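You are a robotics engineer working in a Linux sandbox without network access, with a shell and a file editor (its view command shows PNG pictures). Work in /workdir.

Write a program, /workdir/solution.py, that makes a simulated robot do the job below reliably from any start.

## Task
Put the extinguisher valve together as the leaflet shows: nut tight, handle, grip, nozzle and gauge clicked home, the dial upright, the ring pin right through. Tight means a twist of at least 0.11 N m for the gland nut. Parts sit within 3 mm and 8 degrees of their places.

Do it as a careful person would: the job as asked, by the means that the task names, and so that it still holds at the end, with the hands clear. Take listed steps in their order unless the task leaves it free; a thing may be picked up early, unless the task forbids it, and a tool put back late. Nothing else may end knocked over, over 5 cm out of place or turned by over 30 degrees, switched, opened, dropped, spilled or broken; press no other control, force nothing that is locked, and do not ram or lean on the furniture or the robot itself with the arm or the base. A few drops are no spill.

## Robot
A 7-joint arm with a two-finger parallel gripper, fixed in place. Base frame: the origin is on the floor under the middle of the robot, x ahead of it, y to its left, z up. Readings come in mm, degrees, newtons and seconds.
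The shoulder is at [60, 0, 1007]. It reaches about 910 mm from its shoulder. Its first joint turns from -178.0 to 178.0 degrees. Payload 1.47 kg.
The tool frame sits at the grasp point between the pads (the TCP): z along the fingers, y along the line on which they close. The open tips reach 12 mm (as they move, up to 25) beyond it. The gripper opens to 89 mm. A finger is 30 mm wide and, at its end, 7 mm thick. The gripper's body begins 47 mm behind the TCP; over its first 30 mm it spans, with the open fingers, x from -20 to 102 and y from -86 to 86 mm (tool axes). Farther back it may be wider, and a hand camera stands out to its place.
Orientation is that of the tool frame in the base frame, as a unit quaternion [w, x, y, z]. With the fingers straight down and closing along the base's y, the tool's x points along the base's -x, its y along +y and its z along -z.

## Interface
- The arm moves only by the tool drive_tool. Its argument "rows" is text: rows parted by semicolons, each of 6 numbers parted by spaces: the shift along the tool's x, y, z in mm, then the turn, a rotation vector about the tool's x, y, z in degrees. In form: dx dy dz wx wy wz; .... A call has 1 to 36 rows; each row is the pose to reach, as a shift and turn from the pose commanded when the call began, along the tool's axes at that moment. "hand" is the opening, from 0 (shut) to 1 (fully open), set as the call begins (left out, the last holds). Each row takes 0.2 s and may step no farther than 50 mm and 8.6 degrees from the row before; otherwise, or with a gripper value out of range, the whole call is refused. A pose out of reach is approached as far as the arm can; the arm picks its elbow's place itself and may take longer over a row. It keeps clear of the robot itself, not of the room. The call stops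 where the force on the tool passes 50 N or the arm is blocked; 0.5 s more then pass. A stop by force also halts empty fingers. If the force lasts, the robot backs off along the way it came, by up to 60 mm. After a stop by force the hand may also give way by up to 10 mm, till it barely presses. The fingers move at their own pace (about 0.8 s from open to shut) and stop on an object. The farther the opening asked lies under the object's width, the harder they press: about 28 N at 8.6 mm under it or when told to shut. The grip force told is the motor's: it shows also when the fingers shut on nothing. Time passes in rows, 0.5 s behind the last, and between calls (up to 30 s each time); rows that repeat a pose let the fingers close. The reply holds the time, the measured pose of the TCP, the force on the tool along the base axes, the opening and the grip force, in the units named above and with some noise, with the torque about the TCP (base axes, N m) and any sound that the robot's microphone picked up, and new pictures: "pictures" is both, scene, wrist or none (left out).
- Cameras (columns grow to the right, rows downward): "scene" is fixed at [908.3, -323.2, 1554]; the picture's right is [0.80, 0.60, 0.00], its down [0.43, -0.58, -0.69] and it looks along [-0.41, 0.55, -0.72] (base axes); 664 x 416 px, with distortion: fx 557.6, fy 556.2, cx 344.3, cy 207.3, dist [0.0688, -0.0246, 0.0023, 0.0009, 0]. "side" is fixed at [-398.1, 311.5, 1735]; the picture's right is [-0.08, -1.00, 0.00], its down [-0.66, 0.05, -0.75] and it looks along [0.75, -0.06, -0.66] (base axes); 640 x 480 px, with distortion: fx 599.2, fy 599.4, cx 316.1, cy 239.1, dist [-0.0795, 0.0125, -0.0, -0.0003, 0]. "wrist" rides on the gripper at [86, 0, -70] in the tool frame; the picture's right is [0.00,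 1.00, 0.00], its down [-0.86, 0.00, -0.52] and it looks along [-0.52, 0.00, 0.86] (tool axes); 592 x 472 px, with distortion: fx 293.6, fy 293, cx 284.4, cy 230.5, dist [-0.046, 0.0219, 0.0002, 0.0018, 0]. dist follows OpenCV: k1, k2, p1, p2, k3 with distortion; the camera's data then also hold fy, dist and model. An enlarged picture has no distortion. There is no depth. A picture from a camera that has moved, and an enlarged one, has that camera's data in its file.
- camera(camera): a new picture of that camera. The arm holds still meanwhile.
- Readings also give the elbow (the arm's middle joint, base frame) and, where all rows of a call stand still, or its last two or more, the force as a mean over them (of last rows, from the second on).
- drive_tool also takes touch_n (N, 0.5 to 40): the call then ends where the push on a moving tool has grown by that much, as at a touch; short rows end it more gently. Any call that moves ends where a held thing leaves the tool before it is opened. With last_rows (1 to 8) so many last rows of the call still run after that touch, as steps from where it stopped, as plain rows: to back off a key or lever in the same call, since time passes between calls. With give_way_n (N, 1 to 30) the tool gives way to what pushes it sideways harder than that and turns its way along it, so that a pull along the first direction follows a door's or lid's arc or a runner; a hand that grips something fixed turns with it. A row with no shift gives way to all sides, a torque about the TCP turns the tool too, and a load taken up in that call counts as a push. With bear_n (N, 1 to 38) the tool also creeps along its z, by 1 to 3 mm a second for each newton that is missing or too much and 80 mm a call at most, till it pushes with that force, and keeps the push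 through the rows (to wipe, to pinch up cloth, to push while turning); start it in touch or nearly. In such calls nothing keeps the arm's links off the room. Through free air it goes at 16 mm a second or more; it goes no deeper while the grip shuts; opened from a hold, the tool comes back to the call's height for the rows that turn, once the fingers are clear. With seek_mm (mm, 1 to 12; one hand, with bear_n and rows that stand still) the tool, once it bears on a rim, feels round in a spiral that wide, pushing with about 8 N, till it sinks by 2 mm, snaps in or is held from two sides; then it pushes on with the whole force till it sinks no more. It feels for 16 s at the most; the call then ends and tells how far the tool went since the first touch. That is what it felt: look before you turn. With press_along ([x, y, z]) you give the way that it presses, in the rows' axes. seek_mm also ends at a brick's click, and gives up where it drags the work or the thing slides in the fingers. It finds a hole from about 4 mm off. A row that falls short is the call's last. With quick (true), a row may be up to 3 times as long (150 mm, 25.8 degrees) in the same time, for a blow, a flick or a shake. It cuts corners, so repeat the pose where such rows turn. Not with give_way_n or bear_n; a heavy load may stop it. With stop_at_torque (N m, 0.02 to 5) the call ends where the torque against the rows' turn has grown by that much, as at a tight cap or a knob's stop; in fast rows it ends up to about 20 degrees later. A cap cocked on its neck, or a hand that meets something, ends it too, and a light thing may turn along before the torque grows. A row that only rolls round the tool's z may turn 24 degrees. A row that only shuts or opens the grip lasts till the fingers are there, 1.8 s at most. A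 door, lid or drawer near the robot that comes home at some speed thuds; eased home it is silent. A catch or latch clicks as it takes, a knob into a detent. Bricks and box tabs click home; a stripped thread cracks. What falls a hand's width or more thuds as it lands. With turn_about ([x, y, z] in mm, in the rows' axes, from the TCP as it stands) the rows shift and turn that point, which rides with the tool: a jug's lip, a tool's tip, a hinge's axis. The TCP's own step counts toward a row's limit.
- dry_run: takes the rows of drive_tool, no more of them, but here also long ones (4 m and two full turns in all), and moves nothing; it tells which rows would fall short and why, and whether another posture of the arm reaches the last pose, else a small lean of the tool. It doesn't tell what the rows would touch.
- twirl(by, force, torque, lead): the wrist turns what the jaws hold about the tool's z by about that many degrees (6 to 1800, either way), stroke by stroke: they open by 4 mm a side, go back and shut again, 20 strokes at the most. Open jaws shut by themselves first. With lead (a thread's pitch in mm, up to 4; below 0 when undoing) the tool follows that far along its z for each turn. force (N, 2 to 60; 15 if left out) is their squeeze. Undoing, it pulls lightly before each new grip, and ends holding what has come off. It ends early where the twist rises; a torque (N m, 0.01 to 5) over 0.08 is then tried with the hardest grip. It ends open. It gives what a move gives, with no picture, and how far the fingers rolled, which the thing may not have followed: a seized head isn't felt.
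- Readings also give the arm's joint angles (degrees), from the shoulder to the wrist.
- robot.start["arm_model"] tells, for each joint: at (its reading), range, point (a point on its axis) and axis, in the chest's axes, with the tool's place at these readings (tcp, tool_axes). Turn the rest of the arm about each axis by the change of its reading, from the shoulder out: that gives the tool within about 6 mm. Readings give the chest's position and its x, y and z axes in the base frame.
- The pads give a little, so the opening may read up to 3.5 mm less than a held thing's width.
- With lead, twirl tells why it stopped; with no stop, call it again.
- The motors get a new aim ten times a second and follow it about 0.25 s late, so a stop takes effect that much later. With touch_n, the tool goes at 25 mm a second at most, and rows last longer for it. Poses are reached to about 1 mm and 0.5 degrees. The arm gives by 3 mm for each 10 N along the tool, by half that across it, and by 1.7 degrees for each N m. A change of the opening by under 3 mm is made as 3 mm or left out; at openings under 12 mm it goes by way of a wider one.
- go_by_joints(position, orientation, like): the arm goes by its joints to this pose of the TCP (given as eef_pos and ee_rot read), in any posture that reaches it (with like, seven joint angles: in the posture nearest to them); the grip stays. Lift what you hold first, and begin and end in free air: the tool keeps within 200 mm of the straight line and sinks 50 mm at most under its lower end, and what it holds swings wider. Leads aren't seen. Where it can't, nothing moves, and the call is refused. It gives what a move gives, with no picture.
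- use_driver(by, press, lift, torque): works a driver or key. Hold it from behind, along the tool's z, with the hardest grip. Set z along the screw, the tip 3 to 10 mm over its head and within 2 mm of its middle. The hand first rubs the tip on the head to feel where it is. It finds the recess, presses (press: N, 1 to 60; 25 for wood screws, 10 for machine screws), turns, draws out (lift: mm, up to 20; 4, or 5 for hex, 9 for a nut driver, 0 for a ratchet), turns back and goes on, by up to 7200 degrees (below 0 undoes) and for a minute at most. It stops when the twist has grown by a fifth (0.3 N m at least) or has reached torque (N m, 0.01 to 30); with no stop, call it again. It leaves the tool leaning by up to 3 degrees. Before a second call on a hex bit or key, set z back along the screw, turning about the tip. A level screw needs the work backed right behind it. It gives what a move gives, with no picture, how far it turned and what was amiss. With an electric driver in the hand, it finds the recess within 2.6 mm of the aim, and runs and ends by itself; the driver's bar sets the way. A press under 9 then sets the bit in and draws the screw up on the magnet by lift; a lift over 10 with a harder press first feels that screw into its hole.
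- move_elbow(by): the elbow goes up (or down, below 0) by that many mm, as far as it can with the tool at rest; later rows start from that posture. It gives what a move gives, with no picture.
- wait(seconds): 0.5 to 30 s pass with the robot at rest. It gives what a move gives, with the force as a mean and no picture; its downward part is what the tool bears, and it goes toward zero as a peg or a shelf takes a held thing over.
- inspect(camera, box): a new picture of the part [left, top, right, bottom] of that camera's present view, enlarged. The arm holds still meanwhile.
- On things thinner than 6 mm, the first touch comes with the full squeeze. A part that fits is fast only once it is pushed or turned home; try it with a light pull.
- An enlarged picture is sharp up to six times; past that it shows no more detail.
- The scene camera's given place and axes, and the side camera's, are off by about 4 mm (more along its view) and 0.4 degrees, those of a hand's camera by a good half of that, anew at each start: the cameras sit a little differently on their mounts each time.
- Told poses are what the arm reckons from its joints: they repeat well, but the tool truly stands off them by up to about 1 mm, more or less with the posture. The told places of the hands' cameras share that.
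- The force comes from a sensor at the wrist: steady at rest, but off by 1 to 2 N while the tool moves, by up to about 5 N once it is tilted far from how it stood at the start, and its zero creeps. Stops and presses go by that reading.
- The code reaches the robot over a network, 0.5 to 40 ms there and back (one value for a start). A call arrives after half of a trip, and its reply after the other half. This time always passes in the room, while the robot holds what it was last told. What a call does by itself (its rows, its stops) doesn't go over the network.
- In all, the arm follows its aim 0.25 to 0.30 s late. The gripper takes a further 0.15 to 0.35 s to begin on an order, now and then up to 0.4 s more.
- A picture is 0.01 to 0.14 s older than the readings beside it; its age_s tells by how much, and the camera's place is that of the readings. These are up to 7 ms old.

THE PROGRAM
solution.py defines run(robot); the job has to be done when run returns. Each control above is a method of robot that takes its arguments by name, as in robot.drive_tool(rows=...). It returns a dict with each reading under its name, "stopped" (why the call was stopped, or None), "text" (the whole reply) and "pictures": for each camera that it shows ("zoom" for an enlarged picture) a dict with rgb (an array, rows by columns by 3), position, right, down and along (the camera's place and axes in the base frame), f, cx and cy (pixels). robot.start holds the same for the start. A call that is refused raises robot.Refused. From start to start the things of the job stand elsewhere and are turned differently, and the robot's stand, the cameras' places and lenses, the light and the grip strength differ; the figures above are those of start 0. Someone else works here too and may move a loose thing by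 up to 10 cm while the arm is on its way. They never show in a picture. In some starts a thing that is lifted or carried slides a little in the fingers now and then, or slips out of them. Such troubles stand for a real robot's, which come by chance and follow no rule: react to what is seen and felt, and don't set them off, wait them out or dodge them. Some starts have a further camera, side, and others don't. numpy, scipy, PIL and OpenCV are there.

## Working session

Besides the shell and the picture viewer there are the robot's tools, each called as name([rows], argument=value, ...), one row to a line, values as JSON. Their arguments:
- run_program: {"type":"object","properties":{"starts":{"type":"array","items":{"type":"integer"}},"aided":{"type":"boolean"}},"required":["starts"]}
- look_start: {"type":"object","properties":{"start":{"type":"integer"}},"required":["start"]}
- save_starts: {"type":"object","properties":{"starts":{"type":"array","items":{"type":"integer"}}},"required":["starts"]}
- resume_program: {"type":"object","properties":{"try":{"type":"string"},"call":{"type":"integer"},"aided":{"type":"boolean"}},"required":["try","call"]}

Start 0 reads:
time_s: 0.0
eef_pos: [430.4, -175.5, 1067.6]
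ee_rot: [0.0, 0.0, 1.0, 0.0]
force: [0.0, 0.0, 0.0]
torque: [0.0, 0.0, 0.0]
gripper_width: 88.9
grip_force: 0.1
joint angles: [-38.3, -13.8, 11.4, 114.5, 2.8, 79.0, 152.2]
elbow: [50.9, 20.0, 1303.8]
chest position: [-0.2, 0.1, 1006.8]
chest axes: [[1.0, 0.0, 0.0], [0.0, 1.0, 0.0], [0.0, 0.0, 1.0]]
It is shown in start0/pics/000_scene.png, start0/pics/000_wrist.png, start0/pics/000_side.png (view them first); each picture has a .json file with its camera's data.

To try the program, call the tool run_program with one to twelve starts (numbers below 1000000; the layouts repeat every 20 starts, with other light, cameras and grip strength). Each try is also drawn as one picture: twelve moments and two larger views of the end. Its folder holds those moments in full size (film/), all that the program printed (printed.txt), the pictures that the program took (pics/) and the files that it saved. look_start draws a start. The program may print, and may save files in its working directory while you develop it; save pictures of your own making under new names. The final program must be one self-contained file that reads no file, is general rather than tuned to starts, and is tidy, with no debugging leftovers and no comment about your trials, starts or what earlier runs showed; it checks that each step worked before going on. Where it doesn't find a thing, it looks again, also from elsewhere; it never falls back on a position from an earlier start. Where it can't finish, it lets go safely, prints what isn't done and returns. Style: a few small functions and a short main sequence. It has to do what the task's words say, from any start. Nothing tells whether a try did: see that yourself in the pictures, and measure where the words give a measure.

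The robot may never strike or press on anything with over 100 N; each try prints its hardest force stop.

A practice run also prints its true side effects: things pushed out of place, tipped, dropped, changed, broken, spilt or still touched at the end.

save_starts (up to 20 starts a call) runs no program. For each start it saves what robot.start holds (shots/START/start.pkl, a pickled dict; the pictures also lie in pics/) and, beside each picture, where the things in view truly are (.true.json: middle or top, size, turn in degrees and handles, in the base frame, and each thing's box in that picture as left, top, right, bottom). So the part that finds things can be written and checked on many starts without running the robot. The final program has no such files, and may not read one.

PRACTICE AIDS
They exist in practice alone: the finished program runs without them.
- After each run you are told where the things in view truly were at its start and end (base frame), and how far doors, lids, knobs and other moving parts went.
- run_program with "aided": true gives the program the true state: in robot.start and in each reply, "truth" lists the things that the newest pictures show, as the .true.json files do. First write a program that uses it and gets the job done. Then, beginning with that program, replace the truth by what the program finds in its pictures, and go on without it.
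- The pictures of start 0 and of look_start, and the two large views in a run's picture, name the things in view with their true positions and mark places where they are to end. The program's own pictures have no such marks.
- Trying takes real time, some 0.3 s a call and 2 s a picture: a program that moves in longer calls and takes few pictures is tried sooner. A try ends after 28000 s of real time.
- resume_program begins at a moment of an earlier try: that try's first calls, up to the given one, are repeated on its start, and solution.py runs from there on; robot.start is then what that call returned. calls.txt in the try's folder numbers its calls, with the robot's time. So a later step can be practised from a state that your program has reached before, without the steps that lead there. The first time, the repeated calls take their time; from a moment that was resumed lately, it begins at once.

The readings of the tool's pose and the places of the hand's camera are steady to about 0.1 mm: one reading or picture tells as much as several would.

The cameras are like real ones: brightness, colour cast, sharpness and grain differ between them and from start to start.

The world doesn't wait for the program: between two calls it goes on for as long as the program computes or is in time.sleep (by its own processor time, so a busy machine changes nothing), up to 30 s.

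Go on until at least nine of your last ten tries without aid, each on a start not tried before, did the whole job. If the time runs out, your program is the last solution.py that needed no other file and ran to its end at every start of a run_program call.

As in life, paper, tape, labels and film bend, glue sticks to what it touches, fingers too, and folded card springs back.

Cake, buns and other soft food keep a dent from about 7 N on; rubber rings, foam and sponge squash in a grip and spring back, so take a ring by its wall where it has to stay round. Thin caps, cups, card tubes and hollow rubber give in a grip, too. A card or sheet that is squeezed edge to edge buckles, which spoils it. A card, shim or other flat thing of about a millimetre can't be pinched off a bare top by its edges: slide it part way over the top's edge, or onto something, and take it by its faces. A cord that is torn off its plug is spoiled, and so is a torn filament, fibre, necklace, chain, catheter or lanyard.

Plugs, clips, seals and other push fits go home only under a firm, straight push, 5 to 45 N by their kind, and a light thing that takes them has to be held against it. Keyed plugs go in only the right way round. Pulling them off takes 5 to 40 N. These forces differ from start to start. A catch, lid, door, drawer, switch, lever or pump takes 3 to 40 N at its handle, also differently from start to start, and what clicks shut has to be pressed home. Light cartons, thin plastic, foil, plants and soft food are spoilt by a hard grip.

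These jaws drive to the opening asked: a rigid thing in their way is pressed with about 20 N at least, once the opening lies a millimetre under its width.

```bash
cd /workdir; ls -laR . | head -50; for f in start0/pics/*.json; do echo $f; cat $f; echo; done; nproc; free -g; python3 -c "import cv2, scipy, numpy, sys; print(cv2.__version__, scipy.__version__, numpy.__version__, sys.version)"; pip list 2>/dev/null
```

```text
.:
total 16
drwxr-xr-x  4 agent agent 4096 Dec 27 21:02 .
drwxr-xr-x 22 root  root  4096 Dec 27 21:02 ..
drwxr-xr-x  2 agent agent 4096 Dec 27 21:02 pics
drwxr-xr-x  3 agent agent 4096 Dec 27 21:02 start0

./pics:
total 8
drwxr-xr-x 2 agent agent 4096 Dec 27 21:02 .
drwxr-xr-x 4 agent agent 4096 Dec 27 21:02 ..

./start0:
total 12
drwxr-xr-x 3 agent agent 4096 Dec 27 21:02 .
drwxr-xr-x 4 agent agent 4096 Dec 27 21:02 ..
drwxr-xr-x 2 agent agent 4096 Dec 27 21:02 pics

./start0/pics:
total 1168
drwxr-xr-x 2 agent agent   4096 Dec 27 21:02 .
drwxr-xr-x 3 agent agent   4096 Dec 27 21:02 ..
-rw-r--r-- 1 agent agent    272 Jan  1  1970 000_scene.json
-rw-r--r-- 1 agent agent 428715 Jan  1  1970 000_scene.png
-rw-r--r-- 1 agent agent    275 Jan  1  1970 000_side.json
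-rw-r--r-- 1 agent agent 404306 Jan  1  1970 000_side.png
-rw-r--r-- 1 agent agent    270 Jan  1  1970 000_wrist.json
-rw-r--r-- 1 agent agent 335998 Jan  1  1970 000_wrist.png
start0/pics/000_scene.json
{"position": [908.3, -323.2, 1554.0], "right": [0.803, 0.5959, 0.0], "down": [0.4321, -0.5822, -0.6888], "along": [-0.4105, 0.5531, -0.725], "f": 557.6, "cx": 344.3, "cy": 207.3, "fy": 556.2, "dist": [0.0688, -0.0246, 0.0023, 0.0009, 0], "model": "radial", "age_s": 0.077}
start0/pics/000_side.json
{"position": [-398.1, 311.5, 1735.0], "right": [-0.0805, -0.9968, 0.0], "down": [-0.6594, 0.0533, -0.7499], "along": [0.7474, -0.0604, -0.6616], "f": 599.2, "cx": 316.1, "cy": 239.1, "fy": 599.4, "dist": [-0.0795, 0.0125, -0.0, -0.0003, 0], "model": "radial", "age_s": 0.068}
start0/pics/000_wrist.json
{"position": [344.7, -174.9, 1137.4], "right": [-0.0006, 1.0, -0.001], "down": [0.8555, 0.001, 0.5177], "along": [0.5177, -0.0006, -0.8555], "f": 293.6, "cx": 284.4, "cy": 230.5, "fy": 293.0, "dist": [-0.046, 0.0219, 0.0002, 0.0018, 0], "model": "radial", "age_s": 0.02}
2
               total        used        free      shared  buff/cache   available
Mem:               3           0           3           0           0           3
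Swap:              0           0           0
4.12.0 1.16.1 2.3.5 3.13.15 (main, Aug  5 2026, 12:25:43) [GCC 15.3.0]
```

View /workdir/start0/pics/000_scene.png

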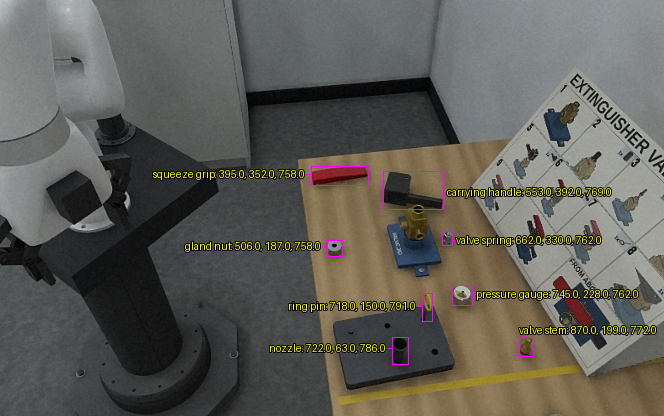

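View /workdir/start0/pics/000_wrist.png

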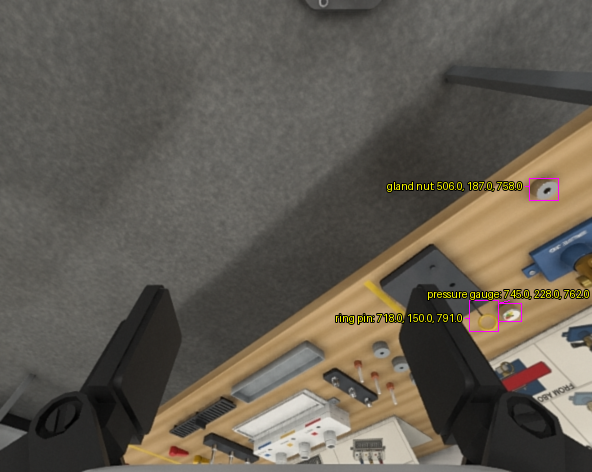

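View /workdir/start0/pics/000_side.png

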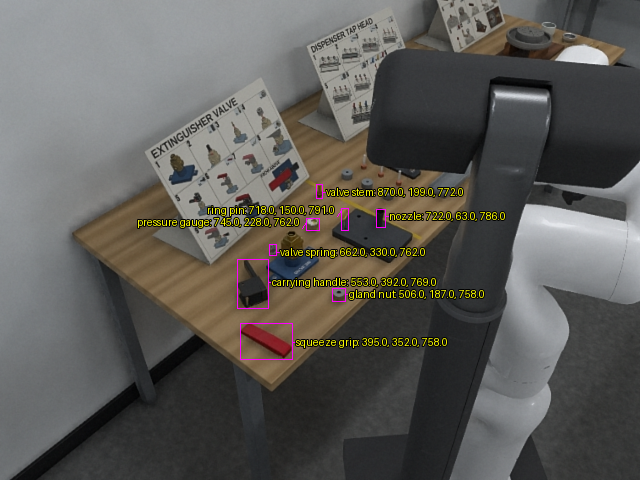

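save_starts(starts=[0,1,2,3,4,5,6,7,8,9,10,11,12,13,14,15,16,17,18,19])

```text
shots/0: start.pkl, pics/000_scene.true.json, pics/000_wrist.true.json, pics/000_side.true.json
shots/1: start.pkl, pics/000_scene.true.json, pics/000_wrist.true.json, pics/000_side.true.json
shots/2: start.pkl, pics/000_scene.true.json, pics/000_wrist.true.json, pics/000_side.true.json
shots/3: start.pkl, pics/000_scene.true.json, pics/000_wrist.true.json, pics/000_side.true.json
shots/4: start.pkl, pics/000_scene.true.json, pics/000_wrist.true.json, pics/000_side.true.json
shots/5: start.pkl, pics/000_scene.true.json, pics/000_wrist.true.json, pics/000_side.true.json
shots/6: start.pkl, pics/000_scene.true.json, pics/000_wrist.true.json, pics/000_side.true.json
shots/7: start.pkl, pics/000_scene.true.json, pics/000_wrist.true.json, pics/000_side.true.json
shots/8: start.pkl, pics/000_scene.true.json, pics/000_wrist.true.json, pics/000_side.true.json
shots/9: start.pkl, pics/000_scene.true.json, pics/000_wrist.true.json, pics/000_side.true.json
shots/10: start.pkl, pics/000_scene.true.json, pics/000_wrist.true.json, pics/000_side.true.json
shots/11: start.pkl, pics/000_scene.true.json, pics/000_wrist.true.json, pics/000_side.true.json
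shots/12: start.pkl, pics/000_scene.true.json, pics/000_wrist.true.json, pics/000_side.true.json
shots/13: start.pkl, pics/000_scene.true.json, pics/000_wrist.true.json, pics/000_side.true.json
shots/14: start.pkl, pics/000_scene.true.json, pics/000_wrist.true.json, pics/000_side.true.json
shots/15: start.pkl, pics/000_scene.true.json, pics/000_wrist.true.json, pics/000_side.true.json
shots/16: start.pkl, pics/000_scene.true.json, pics/000_wrist.true.json, pics/000_side.true.json
shots/17: start.pkl, pics/000_scene.true.json, pics/000_wrist.true.json, pics/000_side.true.json
shots/18: start.pkl, pics/000_scene.true.json, pics/000_wrist.true.json, pics/000_side.true.json
shots/19: start.pkl, pics/000_scene.true.json, pics/000_wrist.true.json, pics/000_side.true.json
```

look_start(start=1)

```text
time_s: 0.0
eef_pos: [349.6, 108.0, 1105.6]
ee_rot: [0.0, 0.001, 1.0, 0.0]
force: [0.0, 0.0, 0.0]
torque: [0.0, 0.0, 0.0]
gripper_width: 88.9
grip_force: 0.1
joint angles: [63.9, -38.6, -28.5, 122.7, -17.3, 92.3, -139.7]
elbow: [18.1, -142.9, 1265.1]
chest position: [0.1, -0.0, 1007.1]
chest axes: [[1.0, 0.0, 0.0], [0.0, 1.0, 0.0], [0.0, 0.0, 1.0]]
pictures: runs/002_start1/pics/000_scene.png, runs/002_start1/pics/000_wrist.png, runs/002_start1/pics/000_side.png
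```

```bash
cd /workdir; cat shots/0/pics/000_scene.true.json; echo; python3 -c "
import pickle
s=pickle.load(open('shots/0/start.pkl','rb'))
for k,v in s.items():
    if k=='pictures':
        for c,p in v.items(): print(c,{a:(b if a!='rgb' else b.shape) for a,b in p.items()})
    else: print(k,v)
"; ls shots/*/pics | head -20
```

```text
{"time_s": 0.0, "things": [{"name": "valve spring", "centre": [662.0, 330.0, 762.0], "size": [14.0, 14.0, 24.0], "yaw": 8.0, "tilt": 0, "foot_top_z": [750.0, 774.0], "box": [442, 231, 452, 245]}, {"name": "valve stem", "centre": [870.0, 199.0, 772.0], "size": [16.0, 16.0, 44.0], "yaw": 142.0, "tilt": 0, "foot_top_z": [750.0, 794.0], "box": [519, 337, 533, 356]}, {"name": "ring pin", "centre": [718.0, 150.0, 791.0], "size": [31.0, 4.0, 75.0], "yaw": -41.0, "tilt": 4, "foot_top_z": [753.0, 829.0], "box": [422, 293, 432, 321]}, {"name": "gland nut", "centre": [506.0, 187.0, 758.0], "size": [26.0, 26.0, 16.0], "yaw": 143.0, "tilt": 0, "foot_top_z": [750.0, 766.0], "box": [327, 240, 342, 256]}, {"name": "carrying handle", "centre": [553.0, 392.0, 769.0], "size": [115.0, 38.0, 54.0], "yaw": -157.0, "tilt": 90, "foot_top_z": [750.0, 788.0], "box": [383, 171, 443, 209]}, {"name": "squeeze grip", "centre": [395.0, 352.0, 758.0], "size": [116.0, 28.0, 16.0], "yaw": -130.0, "tilt": 0, "foot_top_z": [750.0, 766.0], "box": [311, 166, 368, 185]}, {"name": "pressure gauge", "centre": [745.0, 228.0, 762.0], "size": [30.0, 30.0, 25.0], "yaw": 174.0, "tilt": 0, "foot_top_z": [750.0, 775.0], "box": [452, 285, 472, 305]}, {"name": "nozzle", "centre": [722.0, 63.0, 786.0], "size": [23.0, 23.0, 55.0], "yaw": 138.0, "tilt": 0, "foot_top_z": [759.0, 814.0], "box": [392, 337, 408, 364]}]}
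stopped None
text time_s: 0.0
eef_pos: [430.4, -175.5, 1067.6]
ee_rot: [0.0, 0.0, 1.0, 0.0]
force: [0.0, 0.0, 0.0]
torque: [0.0, 0.0, 0.0]
gripper_width: 88.9
grip_force: 0.1
joint angles: [-38.3, -13.8, 11.4, 114.5, 2.8, 79.0, 152.2]
elbow: [50.9, 20.0, 1303.8]
chest position: [-0.2, 0.1, 1006.8]
chest axes: [[1.0, 0.0, 0.0], [0.0, 1.0, 0.0], [0.0, 0.0, 1.0]]
time_s 0.0
eef_pos [430.4, -175.5, 1067.6]
ee_rot [0.0, 0.0, 1.0, 0.0]
force [0.0, 0.0, 0.0]
torque [0.0, 0.0, 0.0]
gripper_width 88.9
grip_force 0.1
joint angles [-38.3, -13.8, 11.4, 114.5, 2.8, 79.0, 152.2]
elbow [50.9, 20.0, 1303.8]
chest position [-0.2, 0.1, 1006.8]
chest axes [[1.0, 0.0, 0.0], [0.0, 1.0, 0.0], [0.0, 0.0, 1.0]]
scene {'position': array([ 908.3, -323.2, 1554. ]), 'right': array([0.803 , 0.5959, 0.    ]), 'down': array([ 0.4321, -0.5822, -0.6888]), 'along': array([-0.4105,  0.5531, -0.725 ]), 'f': 557.6, 'cx': 344.3, 'cy': 207.3, 'fy': 556.2, 'dist': array([ 0.0688, -0.0246,  0.0023,  0.0009,  0.    ]), 'model': 'radial', 'age_s': 0.077, 'rgb': (416, 664, 3)}
wrist {'position': array([ 344.7, -174.9, 1137.4]), 'right': array([-6.e-04,  1.e+00, -1.e-03]), 'down': array([0.8555, 0.001 , 0.5177]), 'along': array([ 5.177e-01, -6.000e-04, -8.555e-01]), 'f': 293.6, 'cx': 284.4, 'cy': 230.5, 'fy': 293.0, 'dist': array([-0.046 ,  0.0219,  0.0002,  0.0018,  0.    ]), 'model': 'radial', 'age_s': 0.02, 'rgb': (472, 592, 3)}
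side {'position': array([-398.1,  311.5, 1735. ]), 'right': array([-0.0805, -0.9968,  0.    ]), 'down': array([-0.6594,  0.0533, -0.7499]), 'along': array([ 0.7474, -0.0604, -0.6616]), 'f': 599.2, 'cx': 316.1, 'cy': 239.1, 'fy': 599.4, 'dist': array([-0.0795,  0.0125, -0.    , -0.0003,  0.    ]), 'model': 'radial', 'age_s': 0.068, 'rgb': (480, 640, 3)}
arm_model {'at': [-38.33, -13.76, 11.4, 114.52, 2.76, 78.98, 152.2], 'range': [[-175.0, 175.0], [-116.0, 118.0], [-175.0, 175.0], [-3.0, 181.0], [-175.0, 175.0], [-95.0, 178.0], [-175.0, 175.0]], 'point': [[60.0, 0.0, 0.0], [60.0, 0.0, 0.0], [5.3, 43.2, 284.6], [51.0, 20.4, 296.8], [363.2, -139.9, 307.4], [363.2, -139.9, 307.4], [430.5, -175.3, 210.5]], 'axis': [[0.0, 0.0, 1.0], [0.6203, 0.7844, 0.0], [-0.1866, 0.1476, 0.9713], [0.4574, 0.888, -0.047], [0.8685, -0.4574, -0.1909], [0.466, 0.8848, 0.0002], [0.0004, 0.0001, -1.0]], 'slides': [False, False, False, False, False, False, False], 'tcp': [430.6, -175.3, 60.7], 'tool_axes': [[-1.0, -0.0003, -0.0004], [-0.0003, 1.0, 0.0001], [0.0004, 0.0001, -1.0]]}
shots/0/pics:
000_scene.json
000_scene.png
000_scene.true.json
000_side.json
000_side.png
000_side.true.json
000_wrist.json
000_wrist.png
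000_wrist.true.json

shots/1/pics:
000_scene.json
000_scene.png
000_scene.true.json
000_side.json
000_side.png
000_side.true.json
000_wrist.json
000_wrist.png
```

View /workdir/runs/002_start1/pics/000_scene.png

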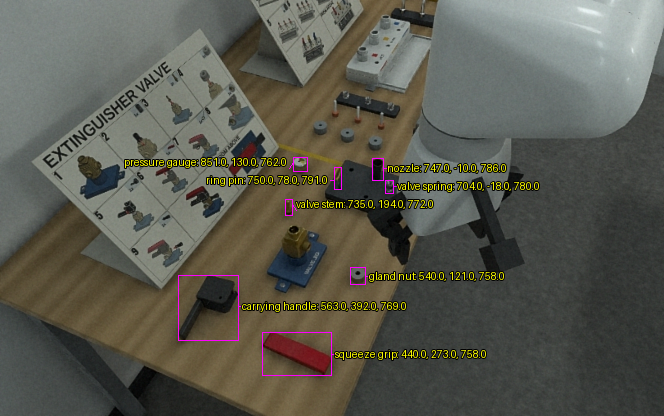

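```bash
cd /workdir; mkdir -p v; python3 -c "
import pickle, cv2, numpy as np, json, glob
ims=[]
for i in range(20):
    s=pickle.load(open(f'shots/{i}/start.pkl','rb'))
    print(i, s['eef_pos'], s['ee_rot'], s['joint angles'], s['chest position'], {c:(p['rgb'].shape[:2],p['f'],list(p['position'])) for c,p in s['pictures'].items() if c!='wrist'}, s['pictures']['wrist']['rgb'].shape, s['pictures']['wrist']['f'])
    im=cv2.resize(s['pictures']['scene']['rgb'],(664,416))[:,:,::-1].copy()
    cv2.putText(im,str(i),(5,25),0,1,(0,255,255),2)
    ims.append(im)
for k in range(4):
    g=ims[k*6:k*6+6]
    while len(g)<6: g.append(g[0]*0)
    cv2.imwrite(f'v/sc{k}.png',np.vstack([np.hstack(g[0:2]),np.hstack(g[2:4]),np.hstack(g[4:6])]))
" | sed 's/np.float64//g'
python3 -c "
import json,glob
T={}
for i in range(20):
    for f in glob.glob(f'/workdir/shots/{i}/pics/*.true.json'):
        for t in json.load(open(f))['things']:
            T.setdefault(t['name'],{})[i]=t
for n in T:
    print(n)
    print('  ', ' | '.join(f\"{i}:{[int(x) for x in t['centre']]} y{t['yaw']:.0f} t{t['tilt']} s{[int(x) for x in t['size']]}\" for i,t in sorted(T[n].items())))
"
```

```text
0 [430.4, -175.5, 1067.6] [0.0, 0.0, 1.0, 0.0] [-38.3, -13.8, 11.4, 114.5, 2.8, 79.0, 152.2] [-0.2, 0.1, 1006.8] {'scene': ((416, 664), 557.6, [(908.3), (-323.2), (1554.0)]), 'side': ((480, 640), 599.2, [(-398.1), (311.5), (1735.0)])} (472, 592, 3) 293.6
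1 [349.6, 108.0, 1105.6] [0.0, 0.001, 1.0, 0.0] [63.9, -38.6, -28.5, 122.7, -17.3, 92.3, -139.7] [0.1, -0.0, 1007.1] {'scene': ((416, 664), 510.1, [(68.2), (329.8), (1554.4)]), 'side': ((480, 640), 530.4, [(595.8), (-394.2), (1554.4)])} (472, 592, 3) 293.6
2 [383.8, 79.2, 1093.5] [-0.001, 0.001, 1.0, 0.0] [80.9, -45.2, -42.7, 120.4, -28.9, 95.4, -135.0] [-0.0, 0.1, 1007.0] {'scene': ((416, 664), 510.6, [(776.2), (-637.9), (1408.9)]), 'side': ((480, 640), 552.3, [(-128.2), (338.7), (1408.9)])} (472, 592, 3) 293.6
3 [230.0, -388.7, 1076.4] [0.001, 0.001, 1.0, 0.0] [-63.4, -10.6, -2.7, 110.3, -0.4, 80.3, 114.1] [0.0, -0.1, 1007.0] {'scene': ((416, 664), 499.2, [(210.7), (-763.7), (1419.2)]), 'side': ((480, 640), 511.7, [(114.2), (406.0), (1419.2)])} (472, 592, 3) 293.6
4 [446.5, -91.3, 1092.5] [0.0, -0.001, 1.0, 0.0] [-41.7, -17.3, 23.8, 112.4, 6.9, 83.6, 160.2] [0.0, 0.0, 1006.9] {'scene': ((416, 664), 560.1, [(244.3), (-660.6), (1586.3)]), 'side': ((480, 640), 563.6, [(662.9), (260.5), (1633.8)])} (472, 592, 3) 293.6
5 [383.5, 371.7, 1101.0] [0.0, 0.0, 1.0, 0.0] [48.8, 3.3, 0.2, 91.0, 0.0, 85.7, -131.0] [-0.1, 0.1, 1007.0] {'scene': ((416, 664), 560.1, [(528.6), (-335.2), (1588.0)]), 'side': ((480, 640), 599.2, [(787.4), (394.3), (2045.9)])} (472, 592, 3) 293.6
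6 [388.4, -52.6, 1071.1] [0.0, 0.001, 1.0, 0.0] [63.8, -51.1, -45.8, 123.9, -34.1, 95.8, -152.9] [0.1, 0.0, 1007.0] {'scene': ((416, 664), 519.6, [(696.6), (-510.3), (1370.8)]), 'side': ((480, 640), 599.2, [(-249.5), (368.7), (1370.8)])} (472, 592, 3) 293.6
7 [386.2, 134.5, 1056.1] [-0.001, 0.0, 1.0, 0.0] [72.6, -33.3, -38.1, 125.1, -19.9, 82.7, -138.0] [0.2, 0.0, 1007.1] {'scene': ((416, 664), 448.9, [(721.0), (-522.7), (1230.6)]), 'side': ((480, 640), 522.8, [(1.3), (296.0), (1606.9)])} (472, 592, 3) 293.6
8 [393.8, 243.0, 1056.2] [0.0, 0.0, 1.0, 0.0] [45.5, -13.0, -8.4, 115.8, -1.9, 77.1, -142.2] [0.0, -0.1, 1007.1] {'scene': ((416, 664), 547.1, [(571.5), (-406.8), (1545.9)]), 'side': ((480, 640), 522.4, [(515.0), (583.4), (1545.9)])} (472, 592, 3) 293.6
9 [449.0, -44.0, 1066.2] [0.0, 0.0, 1.0, 0.0] [76.5, -45.2, -56.9, 115.3, -36.5, 92.8, -152.8] [-0.1, 0.1, 1007.0] {'scene': ((416, 664), 523.5, [(808.6), (-387.7), (1481.2)]), 'side': ((480, 640), 518.8, [(3.8), (209.1), (1481.2)])} (472, 592, 3) 293.6
10 [469.9, 146.2, 1057.5] [0.0, 0.0, 1.0, 0.0] [97.0, -25.1, -63.9, 110.5, -22.7, 81.8, -141.2] [-0.2, 0.2, 1007.0] {'scene': ((416, 664), 560.1, [(676.5), (-432.2), (1450.2)]), 'side': ((480, 640), 537.6, [(-163.0), (446.3), (1450.2)])} (472, 592, 3) 293.6
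11 [339.5, 412.0, 1131.8] [0.0, 0.0, 1.0, 0.0] [55.6, 5.7, 0.2, 83.1, 0.0, 91.2, -124.1] [0.0, -0.1, 1006.9] {'scene': ((416, 664), 522.0, [(-237.8), (241.8), (1388.6)]), 'side': ((480, 640), 498.4, [(906.4), (-217.0), (1383.9)])} (472, 592, 3) 293.6
12 [296.7, 355.8, 1056.1] [0.0, 0.0, 1.0, 0.0] [55.7, -10.1, 0.6, 113.1, 0.1, 77.1, -123.7] [-0.1, -0.0, 1007.0] {'scene': ((416, 664), 560.1, [(571.4), (-303.5), (1589.2)]), 'side': ((480, 640), 599.2, [(700.0), (-1063.6), (1855.8)])} (472, 592, 3) 293.6
13 [478.4, -109.3, 1039.5] [-0.001, -0.001, 1.0, 0.001] [-56.1, -11.6, 37.7, 114.6, 7.4, 74.9, 159.0] [-0.0, -0.1, 1007.0] {'scene': ((416, 664), 560.1, [(680.8), (-424.3), (1506.7)]), 'side': ((480, 640), 490.2, [(12.4), (447.4), (1506.7)])} (472, 592, 3) 293.6
14 [255.3, 292.1, 1046.4] [0.0, 0.0, 1.0, -0.001] [55.6, -24.8, 0.5, 127.8, 0.2, 77.1, -124.0] [-0.1, 0.1, 1007.0] {'scene': ((416, 664), 538.8, [(490.5), (-510.4), (1410.7)]), 'side': ((480, 640), 570.7, [(-106.0), (608.6), (1410.7)])} (472, 592, 3) 293.6
15 [371.8, 123.2, 1094.5] [0.0, 0.001, 1.0, 0.002] [69.8, -35.4, -33.8, 121.2, -18.6, 89.3, -138.5] [0.1, -0.1, 1007.0] {'scene': ((416, 664), 541.2, [(646.7), (-353.4), (1597.1)]), 'side': ((480, 640), 591.8, [(-6.0), (388.3), (1597.1)])} (472, 592, 3) 293.6
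16 [29.1, 363.6, 1126.3] [0.0, 0.0, 1.0, 0.0] [91.8, -20.7, 2.4, 111.4, 0.8, 89.3, -86.0] [-0.1, 0.0, 1007.1] {'scene': ((416, 664), 551.4, [(711.6), (98.1), (1451.3)]), 'side': ((480, 640), 599.2, [(-369.6), (168.0), (1451.3)])} (472, 592, 3) 293.6
17 [434.5, 310.3, 1061.6] [0.0, 0.0, 1.0, 0.0] [37.5, 1.3, 2.2, 99.8, -0.1, 78.8, -140.3] [0.0, -0.1, 1006.9] {'scene': ((416, 664), 520.3, [(615.6), (-372.0), (1542.5)]), 'side': ((480, 640), 484.3, [(-29.8), (355.6), (1542.5)])} (472, 592, 3) 293.6
18 [184.1, -306.6, 1134.6] [0.0, -0.001, 1.0, 0.0] [-67.9, -26.7, 0.0, 114.8, 0.0, 91.9, 111.9] [0.1, -0.0, 1006.7] {'scene': ((416, 664), 450.1, [(249.5), (152.7), (1594.9)]), 'side': ((480, 640), 578.4, [(109.3), (-686.8), (1594.9)])} (472, 592, 3) 293.6
19 [529.3, -72.3, 1037.0] [0.001, 0.0, 1.0, 0.0] [-115.6, -53.8, 71.7, 102.3, 50.6, 97.0, 133.6] [0.1, 0.0, 1006.9] {'scene': ((416, 664), 473.1, [(685.5), (-238.2), (1552.3)]), 'side': ((480, 640), 481.4, [(91.7), (468.2), (1552.3)])} (472, 592, 3) 293.6
valve spring
   0:[662, 330, 762] y8 t0 s[14, 14, 24] | 1:[704, -18, 780] y93 t0 s[14, 14, 24] | 2:[642, 187, 762] y7 t0 s[14, 14, 24] | 3:[441, -227, 757] y0 t90 s[14, 14, 24] | 4:[645, -178, 762] y61 t0 s[14, 14, 24] | 5:[503, 62, 762] y-178 t0 s[14, 14, 24] | 6:[334, 139, 762] y5 t0 s[14, 14, 24] | 7:[684, 73, 762] y-56 t0 s[14, 14, 24] | 8:[619, 224, 762] y-170 t0 s[14, 14, 24] | 9:[491, 258, 762] y177 t0 s[14, 14, 24] | 10:[356, 322, 762] y168 t0 s[14, 14, 24] | 11:[520, 323, 762] y-112 t0 s[14, 14, 24] | 12:[471, 189, 757] y-45 t90 s[14, 14, 24] | 13:[581, 83, 762] y171 t0 s[14, 14, 24] | 14:[496, 23, 762] y-156 t0 s[14, 14, 24] | 15:[332, 270, 762] y122 t0 s[14, 14, 24] | 16:[21, 528, 762] y-62 t0 s[14, 14, 24] | 17:[453, 82, 762] y151 t0 s[14, 14, 24] | 18:[355, -175,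 762] y-48 t0 s[14, 14, 24] | 19:[725, 82, 762] y-20 t0 s[14, 14, 24]
valve stem
   0:[870, 199, 772] y142 t0 s[16, 16, 44] | 1:[735, 194, 772] y18 t0 s[16, 16, 44] | 2:[606, 221, 772] y-73 t0 s[16, 16, 44] | 3:[516, -334, 772] y-84 t0 s[16, 16, 44] | 4:[464, -183, 772] y-22 t0 s[16, 16, 44] | 5:[346, 274, 772] y18 t0 s[16, 16, 44] | 6:[658, 201, 772] y-153 t0 s[16, 16, 44] | 7:[567, -89, 772] y57 t0 s[16, 16, 44] | 8:[590, 54, 772] y-176 t0 s[16, 16, 44] | 9:[662, 299, 772] y115 t0 s[16, 16, 44] | 10:[494, 344, 772] y-56 t0 s[16, 16, 44] | 11:[434, 205, 772] y-11 t0 s[16, 16, 44] | 12:[470, 165, 772] y-97 t0 s[16, 16, 44] | 13:[607, 130, 772] y-45 t0 s[16, 16, 44] | 14:[537, 350, 772] y-60 t0 s[16, 16, 44] | 15:[725, 163, 772] y-20 t0 s[16, 16, 44] | 16:[244, 433, 772] y6 t0 s[16, 16, 44] | 17:[409, 130, 772] y-122 t0 s[16, 16, 44] | 18:[353, -266, 772] y-156 t0 s[16, 16, 44] | 19:[489, 191, 772] y157 t0 s[16, 16, 44]
ring pin
   0:[718, 150, 791] y-41 t4 s[31, 4, 75] | 1:[750, 78, 791] y-46 t4 s[31, 4, 75] | 2:[702, 92, 791] y-62 t4 s[31, 4, 75] | 3:[469, -273, 791] y-91 t4 s[31, 4, 75] | 4:[575, -297, 791] y-90 t4 s[31, 4, 75] | 5:[608, 216, 791] y-43 t4 s[31, 4, 75] | 6:[552, 148, 791] y-40 t4 s[31, 4, 75] | 7:[543, 144, 791] y-54 t4 s[31, 4, 75] | 8:[677, 57, 791] y-45 t4 s[31, 4, 75] | 9:[715, 176, 791] y-46 t4 s[31, 4, 75] | 10:[565, 192, 791] y-40 t4 s[31, 4, 75] | 11:[536, 198, 791] y-45 t4 s[31, 4, 75] | 12:[635, 185, 791] y-47 t4 s[31, 4, 75] | 13:[737, 158, 791] y-38 t4 s[31, 4, 75] | 14:[577, 245, 791] y-30 t4 s[31, 4, 75] | 15:[624, 120, 791] y-26 t4 s[31, 4, 75] | 16:[288, 635, 791] y-7 t4 s[31, 4, 75] | 17:[665, 147, 791] y-63 t4 s[31, 4, 75] | 18:[446, -407, 791] y-101 t4 s[31, 4, 75] | 19:[649, 209, 791] y-56 t4 s[31, 4, 75]
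gland nut
   0:[506, 187, 758] y143 t0 s[26, 26, 16] | 1:[540, 121, 758] y66 t0 s[26, 26, 16] | 2:[533, -40, 758] y146 t0 s[26, 26, 16] | 3:[331, -76, 758] y138 t0 s[26, 26, 16] | 4:[512, -234, 758] y166 t0 s[26, 26, 16] | 5:[440, 176, 758] y-122 t0 s[26, 26, 16] | 6:[432, 124, 758] y-151 t0 s[26, 26, 16] | 7:[392, 144, 758] y-129 t0 s[26, 26, 16] | 8:[464, 63, 758] y144 t0 s[26, 26, 16] | 9:[527, 182, 758] y163 t0 s[26, 26, 16] | 10:[374, 166, 758] y-42 t0 s[26, 26, 16] | 11:[302, 182, 758] y-157 t0 s[26, 26, 16] | 12:[441, 98, 758] y35 t0 s[26, 26, 16] | 13:[393, 197, 758] y-26 t0 s[26, 26, 16] | 14:[389, 350, 758] y155 t0 s[26, 26, 16] | 15:[490, 146, 758] y-161 t0 s[26, 26, 16] | 16:[296, 426, 758] y-119 t0 s[26, 26, 16] | 17:[371, 185, 758] y-8 t0 s[26, 26, 16] | 18:[305, -223, 758] y161 t0 s[26, 26, 16] | 19:[411, 230, 758] y-20 t0 s[26, 26, 16]
carrying handle
   0:[553, 392, 769] y-157 t90 s[115, 38, 54] | 1:[563, 392, 769] y-38 t90 s[115, 38, 54] | 2:[516, 294, 769] y-173 t90 s[115, 38, 54] | 3:[518, 23, 769] y65 t90 s[115, 38, 54] | 4:[673, -49, 769] y160 t90 s[115, 38, 54] | 5:[390, 413, 769] y-70 t90 s[115, 38, 54] | 6:[430, 399, 769] y168 t90 s[115, 38, 54] | 7:[370, 377, 769] y95 t90 s[115, 38, 54] | 8:[447, 270, 769] y-16 t90 s[115, 38, 54] | 9:[498, 417, 769] y122 t90 s[115, 38, 54] | 10:[385, 408, 769] y147 t90 s[115, 38, 54] | 11:[317, 426, 769] y70 t90 s[115, 38, 54] | 12:[418, 376, 769] y149 t90 s[115, 38, 54] | 13:[485, 372, 769] y-43 t90 s[115, 38, 54] | 14:[434, 451, 769] y114 t90 s[115, 38, 54] | 15:[455, 379, 769] y127 t90 s[115, 38, 54] | 16:[156, 645, 769] y-167 t90 s[115, 38, 54] | 17:[403, 378, 769] y99 t90 s[115, 38, 54] | 18:[512, -134, 769] y104 t90 s[115, 38, 54] | 19:[467, 460, 769] y70 t90 s[115, 38, 54]
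squeeze grip
   0:[395, 352, 758] y-130 t0 s[116, 28, 16] | 1:[440, 273, 758] y-137 t0 s[116, 28, 16] | 2:[363, 154, 758] y158 t0 s[116, 28, 16] | 3:[354, 54, 758] y-100 t0 s[116, 28, 16] | 4:[517, 16, 758] y-37 t0 s[116, 28, 16] | 5:[270, 338, 758] y-94 t0 s[116, 28, 16] | 6:[344, 223, 758] y-21 t0 s[116, 28, 16] | 7:[252, 306, 758] y2 t0 s[116, 28, 16] | 8:[359, 163, 758] y-154 t0 s[116, 28, 16] | 9:[424, 297, 758] y-167 t0 s[116, 28, 16] | 10:[286, 263, 758] y-169 t0 s[116, 28, 16] | 11:[247, 303, 758] y132 t0 s[116, 28, 16] | 12:[365, 203, 758] y-52 t0 s[116, 28, 16] | 13:[353, 327, 758] y-147 t0 s[116, 28, 16] | 14:[275, 321, 758] y29 t0 s[116, 28, 16] | 15:[356, 325, 758] y135 t0 s[116, 28, 16] | 16:[167, 435, 758] y-133 t0 s[116, 28, 16] | 17:[293, 293, 758] y-170 t0 s[116, 28, 16] | 18:[372, -67, 758] y164 t0 s[116, 28, 16] | 19:[347, 324, 758] y149 t0 s[116, 28, 16]
pressure gauge
   0:[745, 228, 762] y174 t0 s[30, 30, 25] | 1:[851, 130, 762] y-174 t0 s[30, 30, 25] | 2:[683, -148, 762] y-45 t0 s[30, 30, 25] | 3:[545, -241, 762] y-21 t0 s[30, 30, 25] | 4:[741, -469, 762] y-30 t0 s[30, 30, 25] | 5:[725, 114, 762] y67 t0 s[30, 30, 25] | 6:[563, 243, 762] y158 t0 s[30, 30, 25] | 7:[630, 219, 762] y129 t0 s[30, 30, 25] | 8:[739, 101, 762] y-62 t0 s[30, 30, 25] | 9:[847, 81, 762] y-23 t0 s[30, 30, 25] | 10:[744, 139, 762] y136 t0 s[30, 30, 25] | 11:[585, 231, 762] y-47 t0 s[30, 30, 25] | 12:[770, 144, 762] y68 t0 s[30, 30, 25] | 13:[812, 74, 765] y60 t90 s[30, 30, 25] | 14:[629, 212, 772] y-30 t0 s[30, 30, 25] | 15:[650, 253, 762] y-7 t0 s[30, 30, 25] | 16:[426, 669, 762] y-132 t0 s[30, 30, 25] | 17:[684, 20, 762] y-137 t0 s[30, 30, 25] | 18:[439, -539, 762] y-86 t0 s[30, 30, 25] | 19:[753, 249, 762] y170 t0 s[30, 30, 25]
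nozzle
   0:[722, 63, 786] y138 t0 s[23, 23, 55] | 1:[747, -10, 786] y134 t0 s[23, 23, 55] | 2:[719, -86, 759] y-79 t86 s[23, 23, 55] | 3:[442, -402, 759] y150 t86 s[23, 23, 55] | 4:[548, -443, 759] y61 t86 s[23, 23, 55] | 5:[673, 57, 759] y-98 t86 s[23, 23, 55] | 6:[623, 24, 759] y164 t86 s[23, 23, 55] | 7:[550, 22, 759] y-57 t86 s[23, 23, 55] | 8:[722, -64, 759] y-167 t86 s[23, 23, 55] | 9:[759, 56, 759] y94 t86 s[23, 23, 55] | 10:[619, 55, 759] y159 t86 s[23, 23, 55] | 11:[549, 47, 759] y-92 t86 s[23, 23, 55] | 12:[624, 37, 759] y-83 t86 s[23, 23, 55] | 13:[782, 42, 759] y99 t86 s[23, 23, 55] | 14:[601, 27, 759] y-49 t86 s[23, 23, 55] | 15:[685, 21, 759] y-53 t86 s[23, 23, 55] | 16:[415, 518, 759] y-158 t86 s[23, 23, 55] | 17:[627, 11, 759] y-88 t86 s[23, 23, 55] | 18:[373, -455, 786] y79 t0 s[23, 23, 55] | 19:[632, 123, 786] y124 t0 s[23, 23, 55]
valve parts holder
   2:[661, 36, 762] y-62 t0 s[110, 170, 25] | 3:[406, -303, 762] y-91 t0 s[110, 170, 25] | 4:[513, -328, 762] y-90 t0 s[110, 170, 25] | 6:[535, 80, 762] y-40 t0 s[110, 170, 25] | 7:[510, 83, 762] y-54 t0 s[110, 170, 25] | 9:[692, 110, 762] y-46 t0 s[110, 170, 25] | 10:[549, 124, 762] y-40 t0 s[110, 170, 25] | 13:[723, 90, 762] y-38 t0 s[110, 170, 25] | 14:[573, 176, 762] y-30 t0 s[110, 170, 25] | 15:[625, 50, 762] y-26 t0 s[110, 170, 25] | 17:[624, 91, 762] y-63 t0 s[110, 170, 25] | 18:[379, -425, 762] y-101 t0 s[110, 170, 25] | 19:[615, 148, 762] y-56 t0 s[110, 170, 25]
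tap bonnet
   3:[487, -495, 759] y90 t0 s[31, 31, 18] | 6:[680, -20, 759] y135 t0 s[31, 31, 18] | 7:[680, -20, 759] y135 t0 s[31, 31, 18] | 10:[779, 79, 759] y135 t0 s[31, 31, 18] | 19:[836, 65, 759] y135 t0 s[31, 31, 18]
tap plunger
   3:[487, -560, 773] y90 t0 s[16, 16, 46] | 10:[733, -59, 773] y135 t0 s[16, 16, 46] | 19:[839, -23, 773] y135 t0 s[16, 16, 46]
tap spring
   3:[427, -625, 767] y90 t0 s[14, 14, 15] | 19:[885, -69, 767] y135 t0 s[14, 14, 15]
leaflet
   5:[717, 399, 883] y-52 t0 s[420, 193, 265] | 7:[623, 449, 883] y-50 t0 s[420, 193, 265] | 8:[736, 331, 883] y-46 t0 s[420, 193, 265] | 10:[616, 437, 883] y-44 t0 s[420, 193, 265] | 11:[656, 439, 883] y-31 t0 s[420, 193, 265] | 17:[671, 404, 883] y-39 t0 s[420, 193, 265]
```

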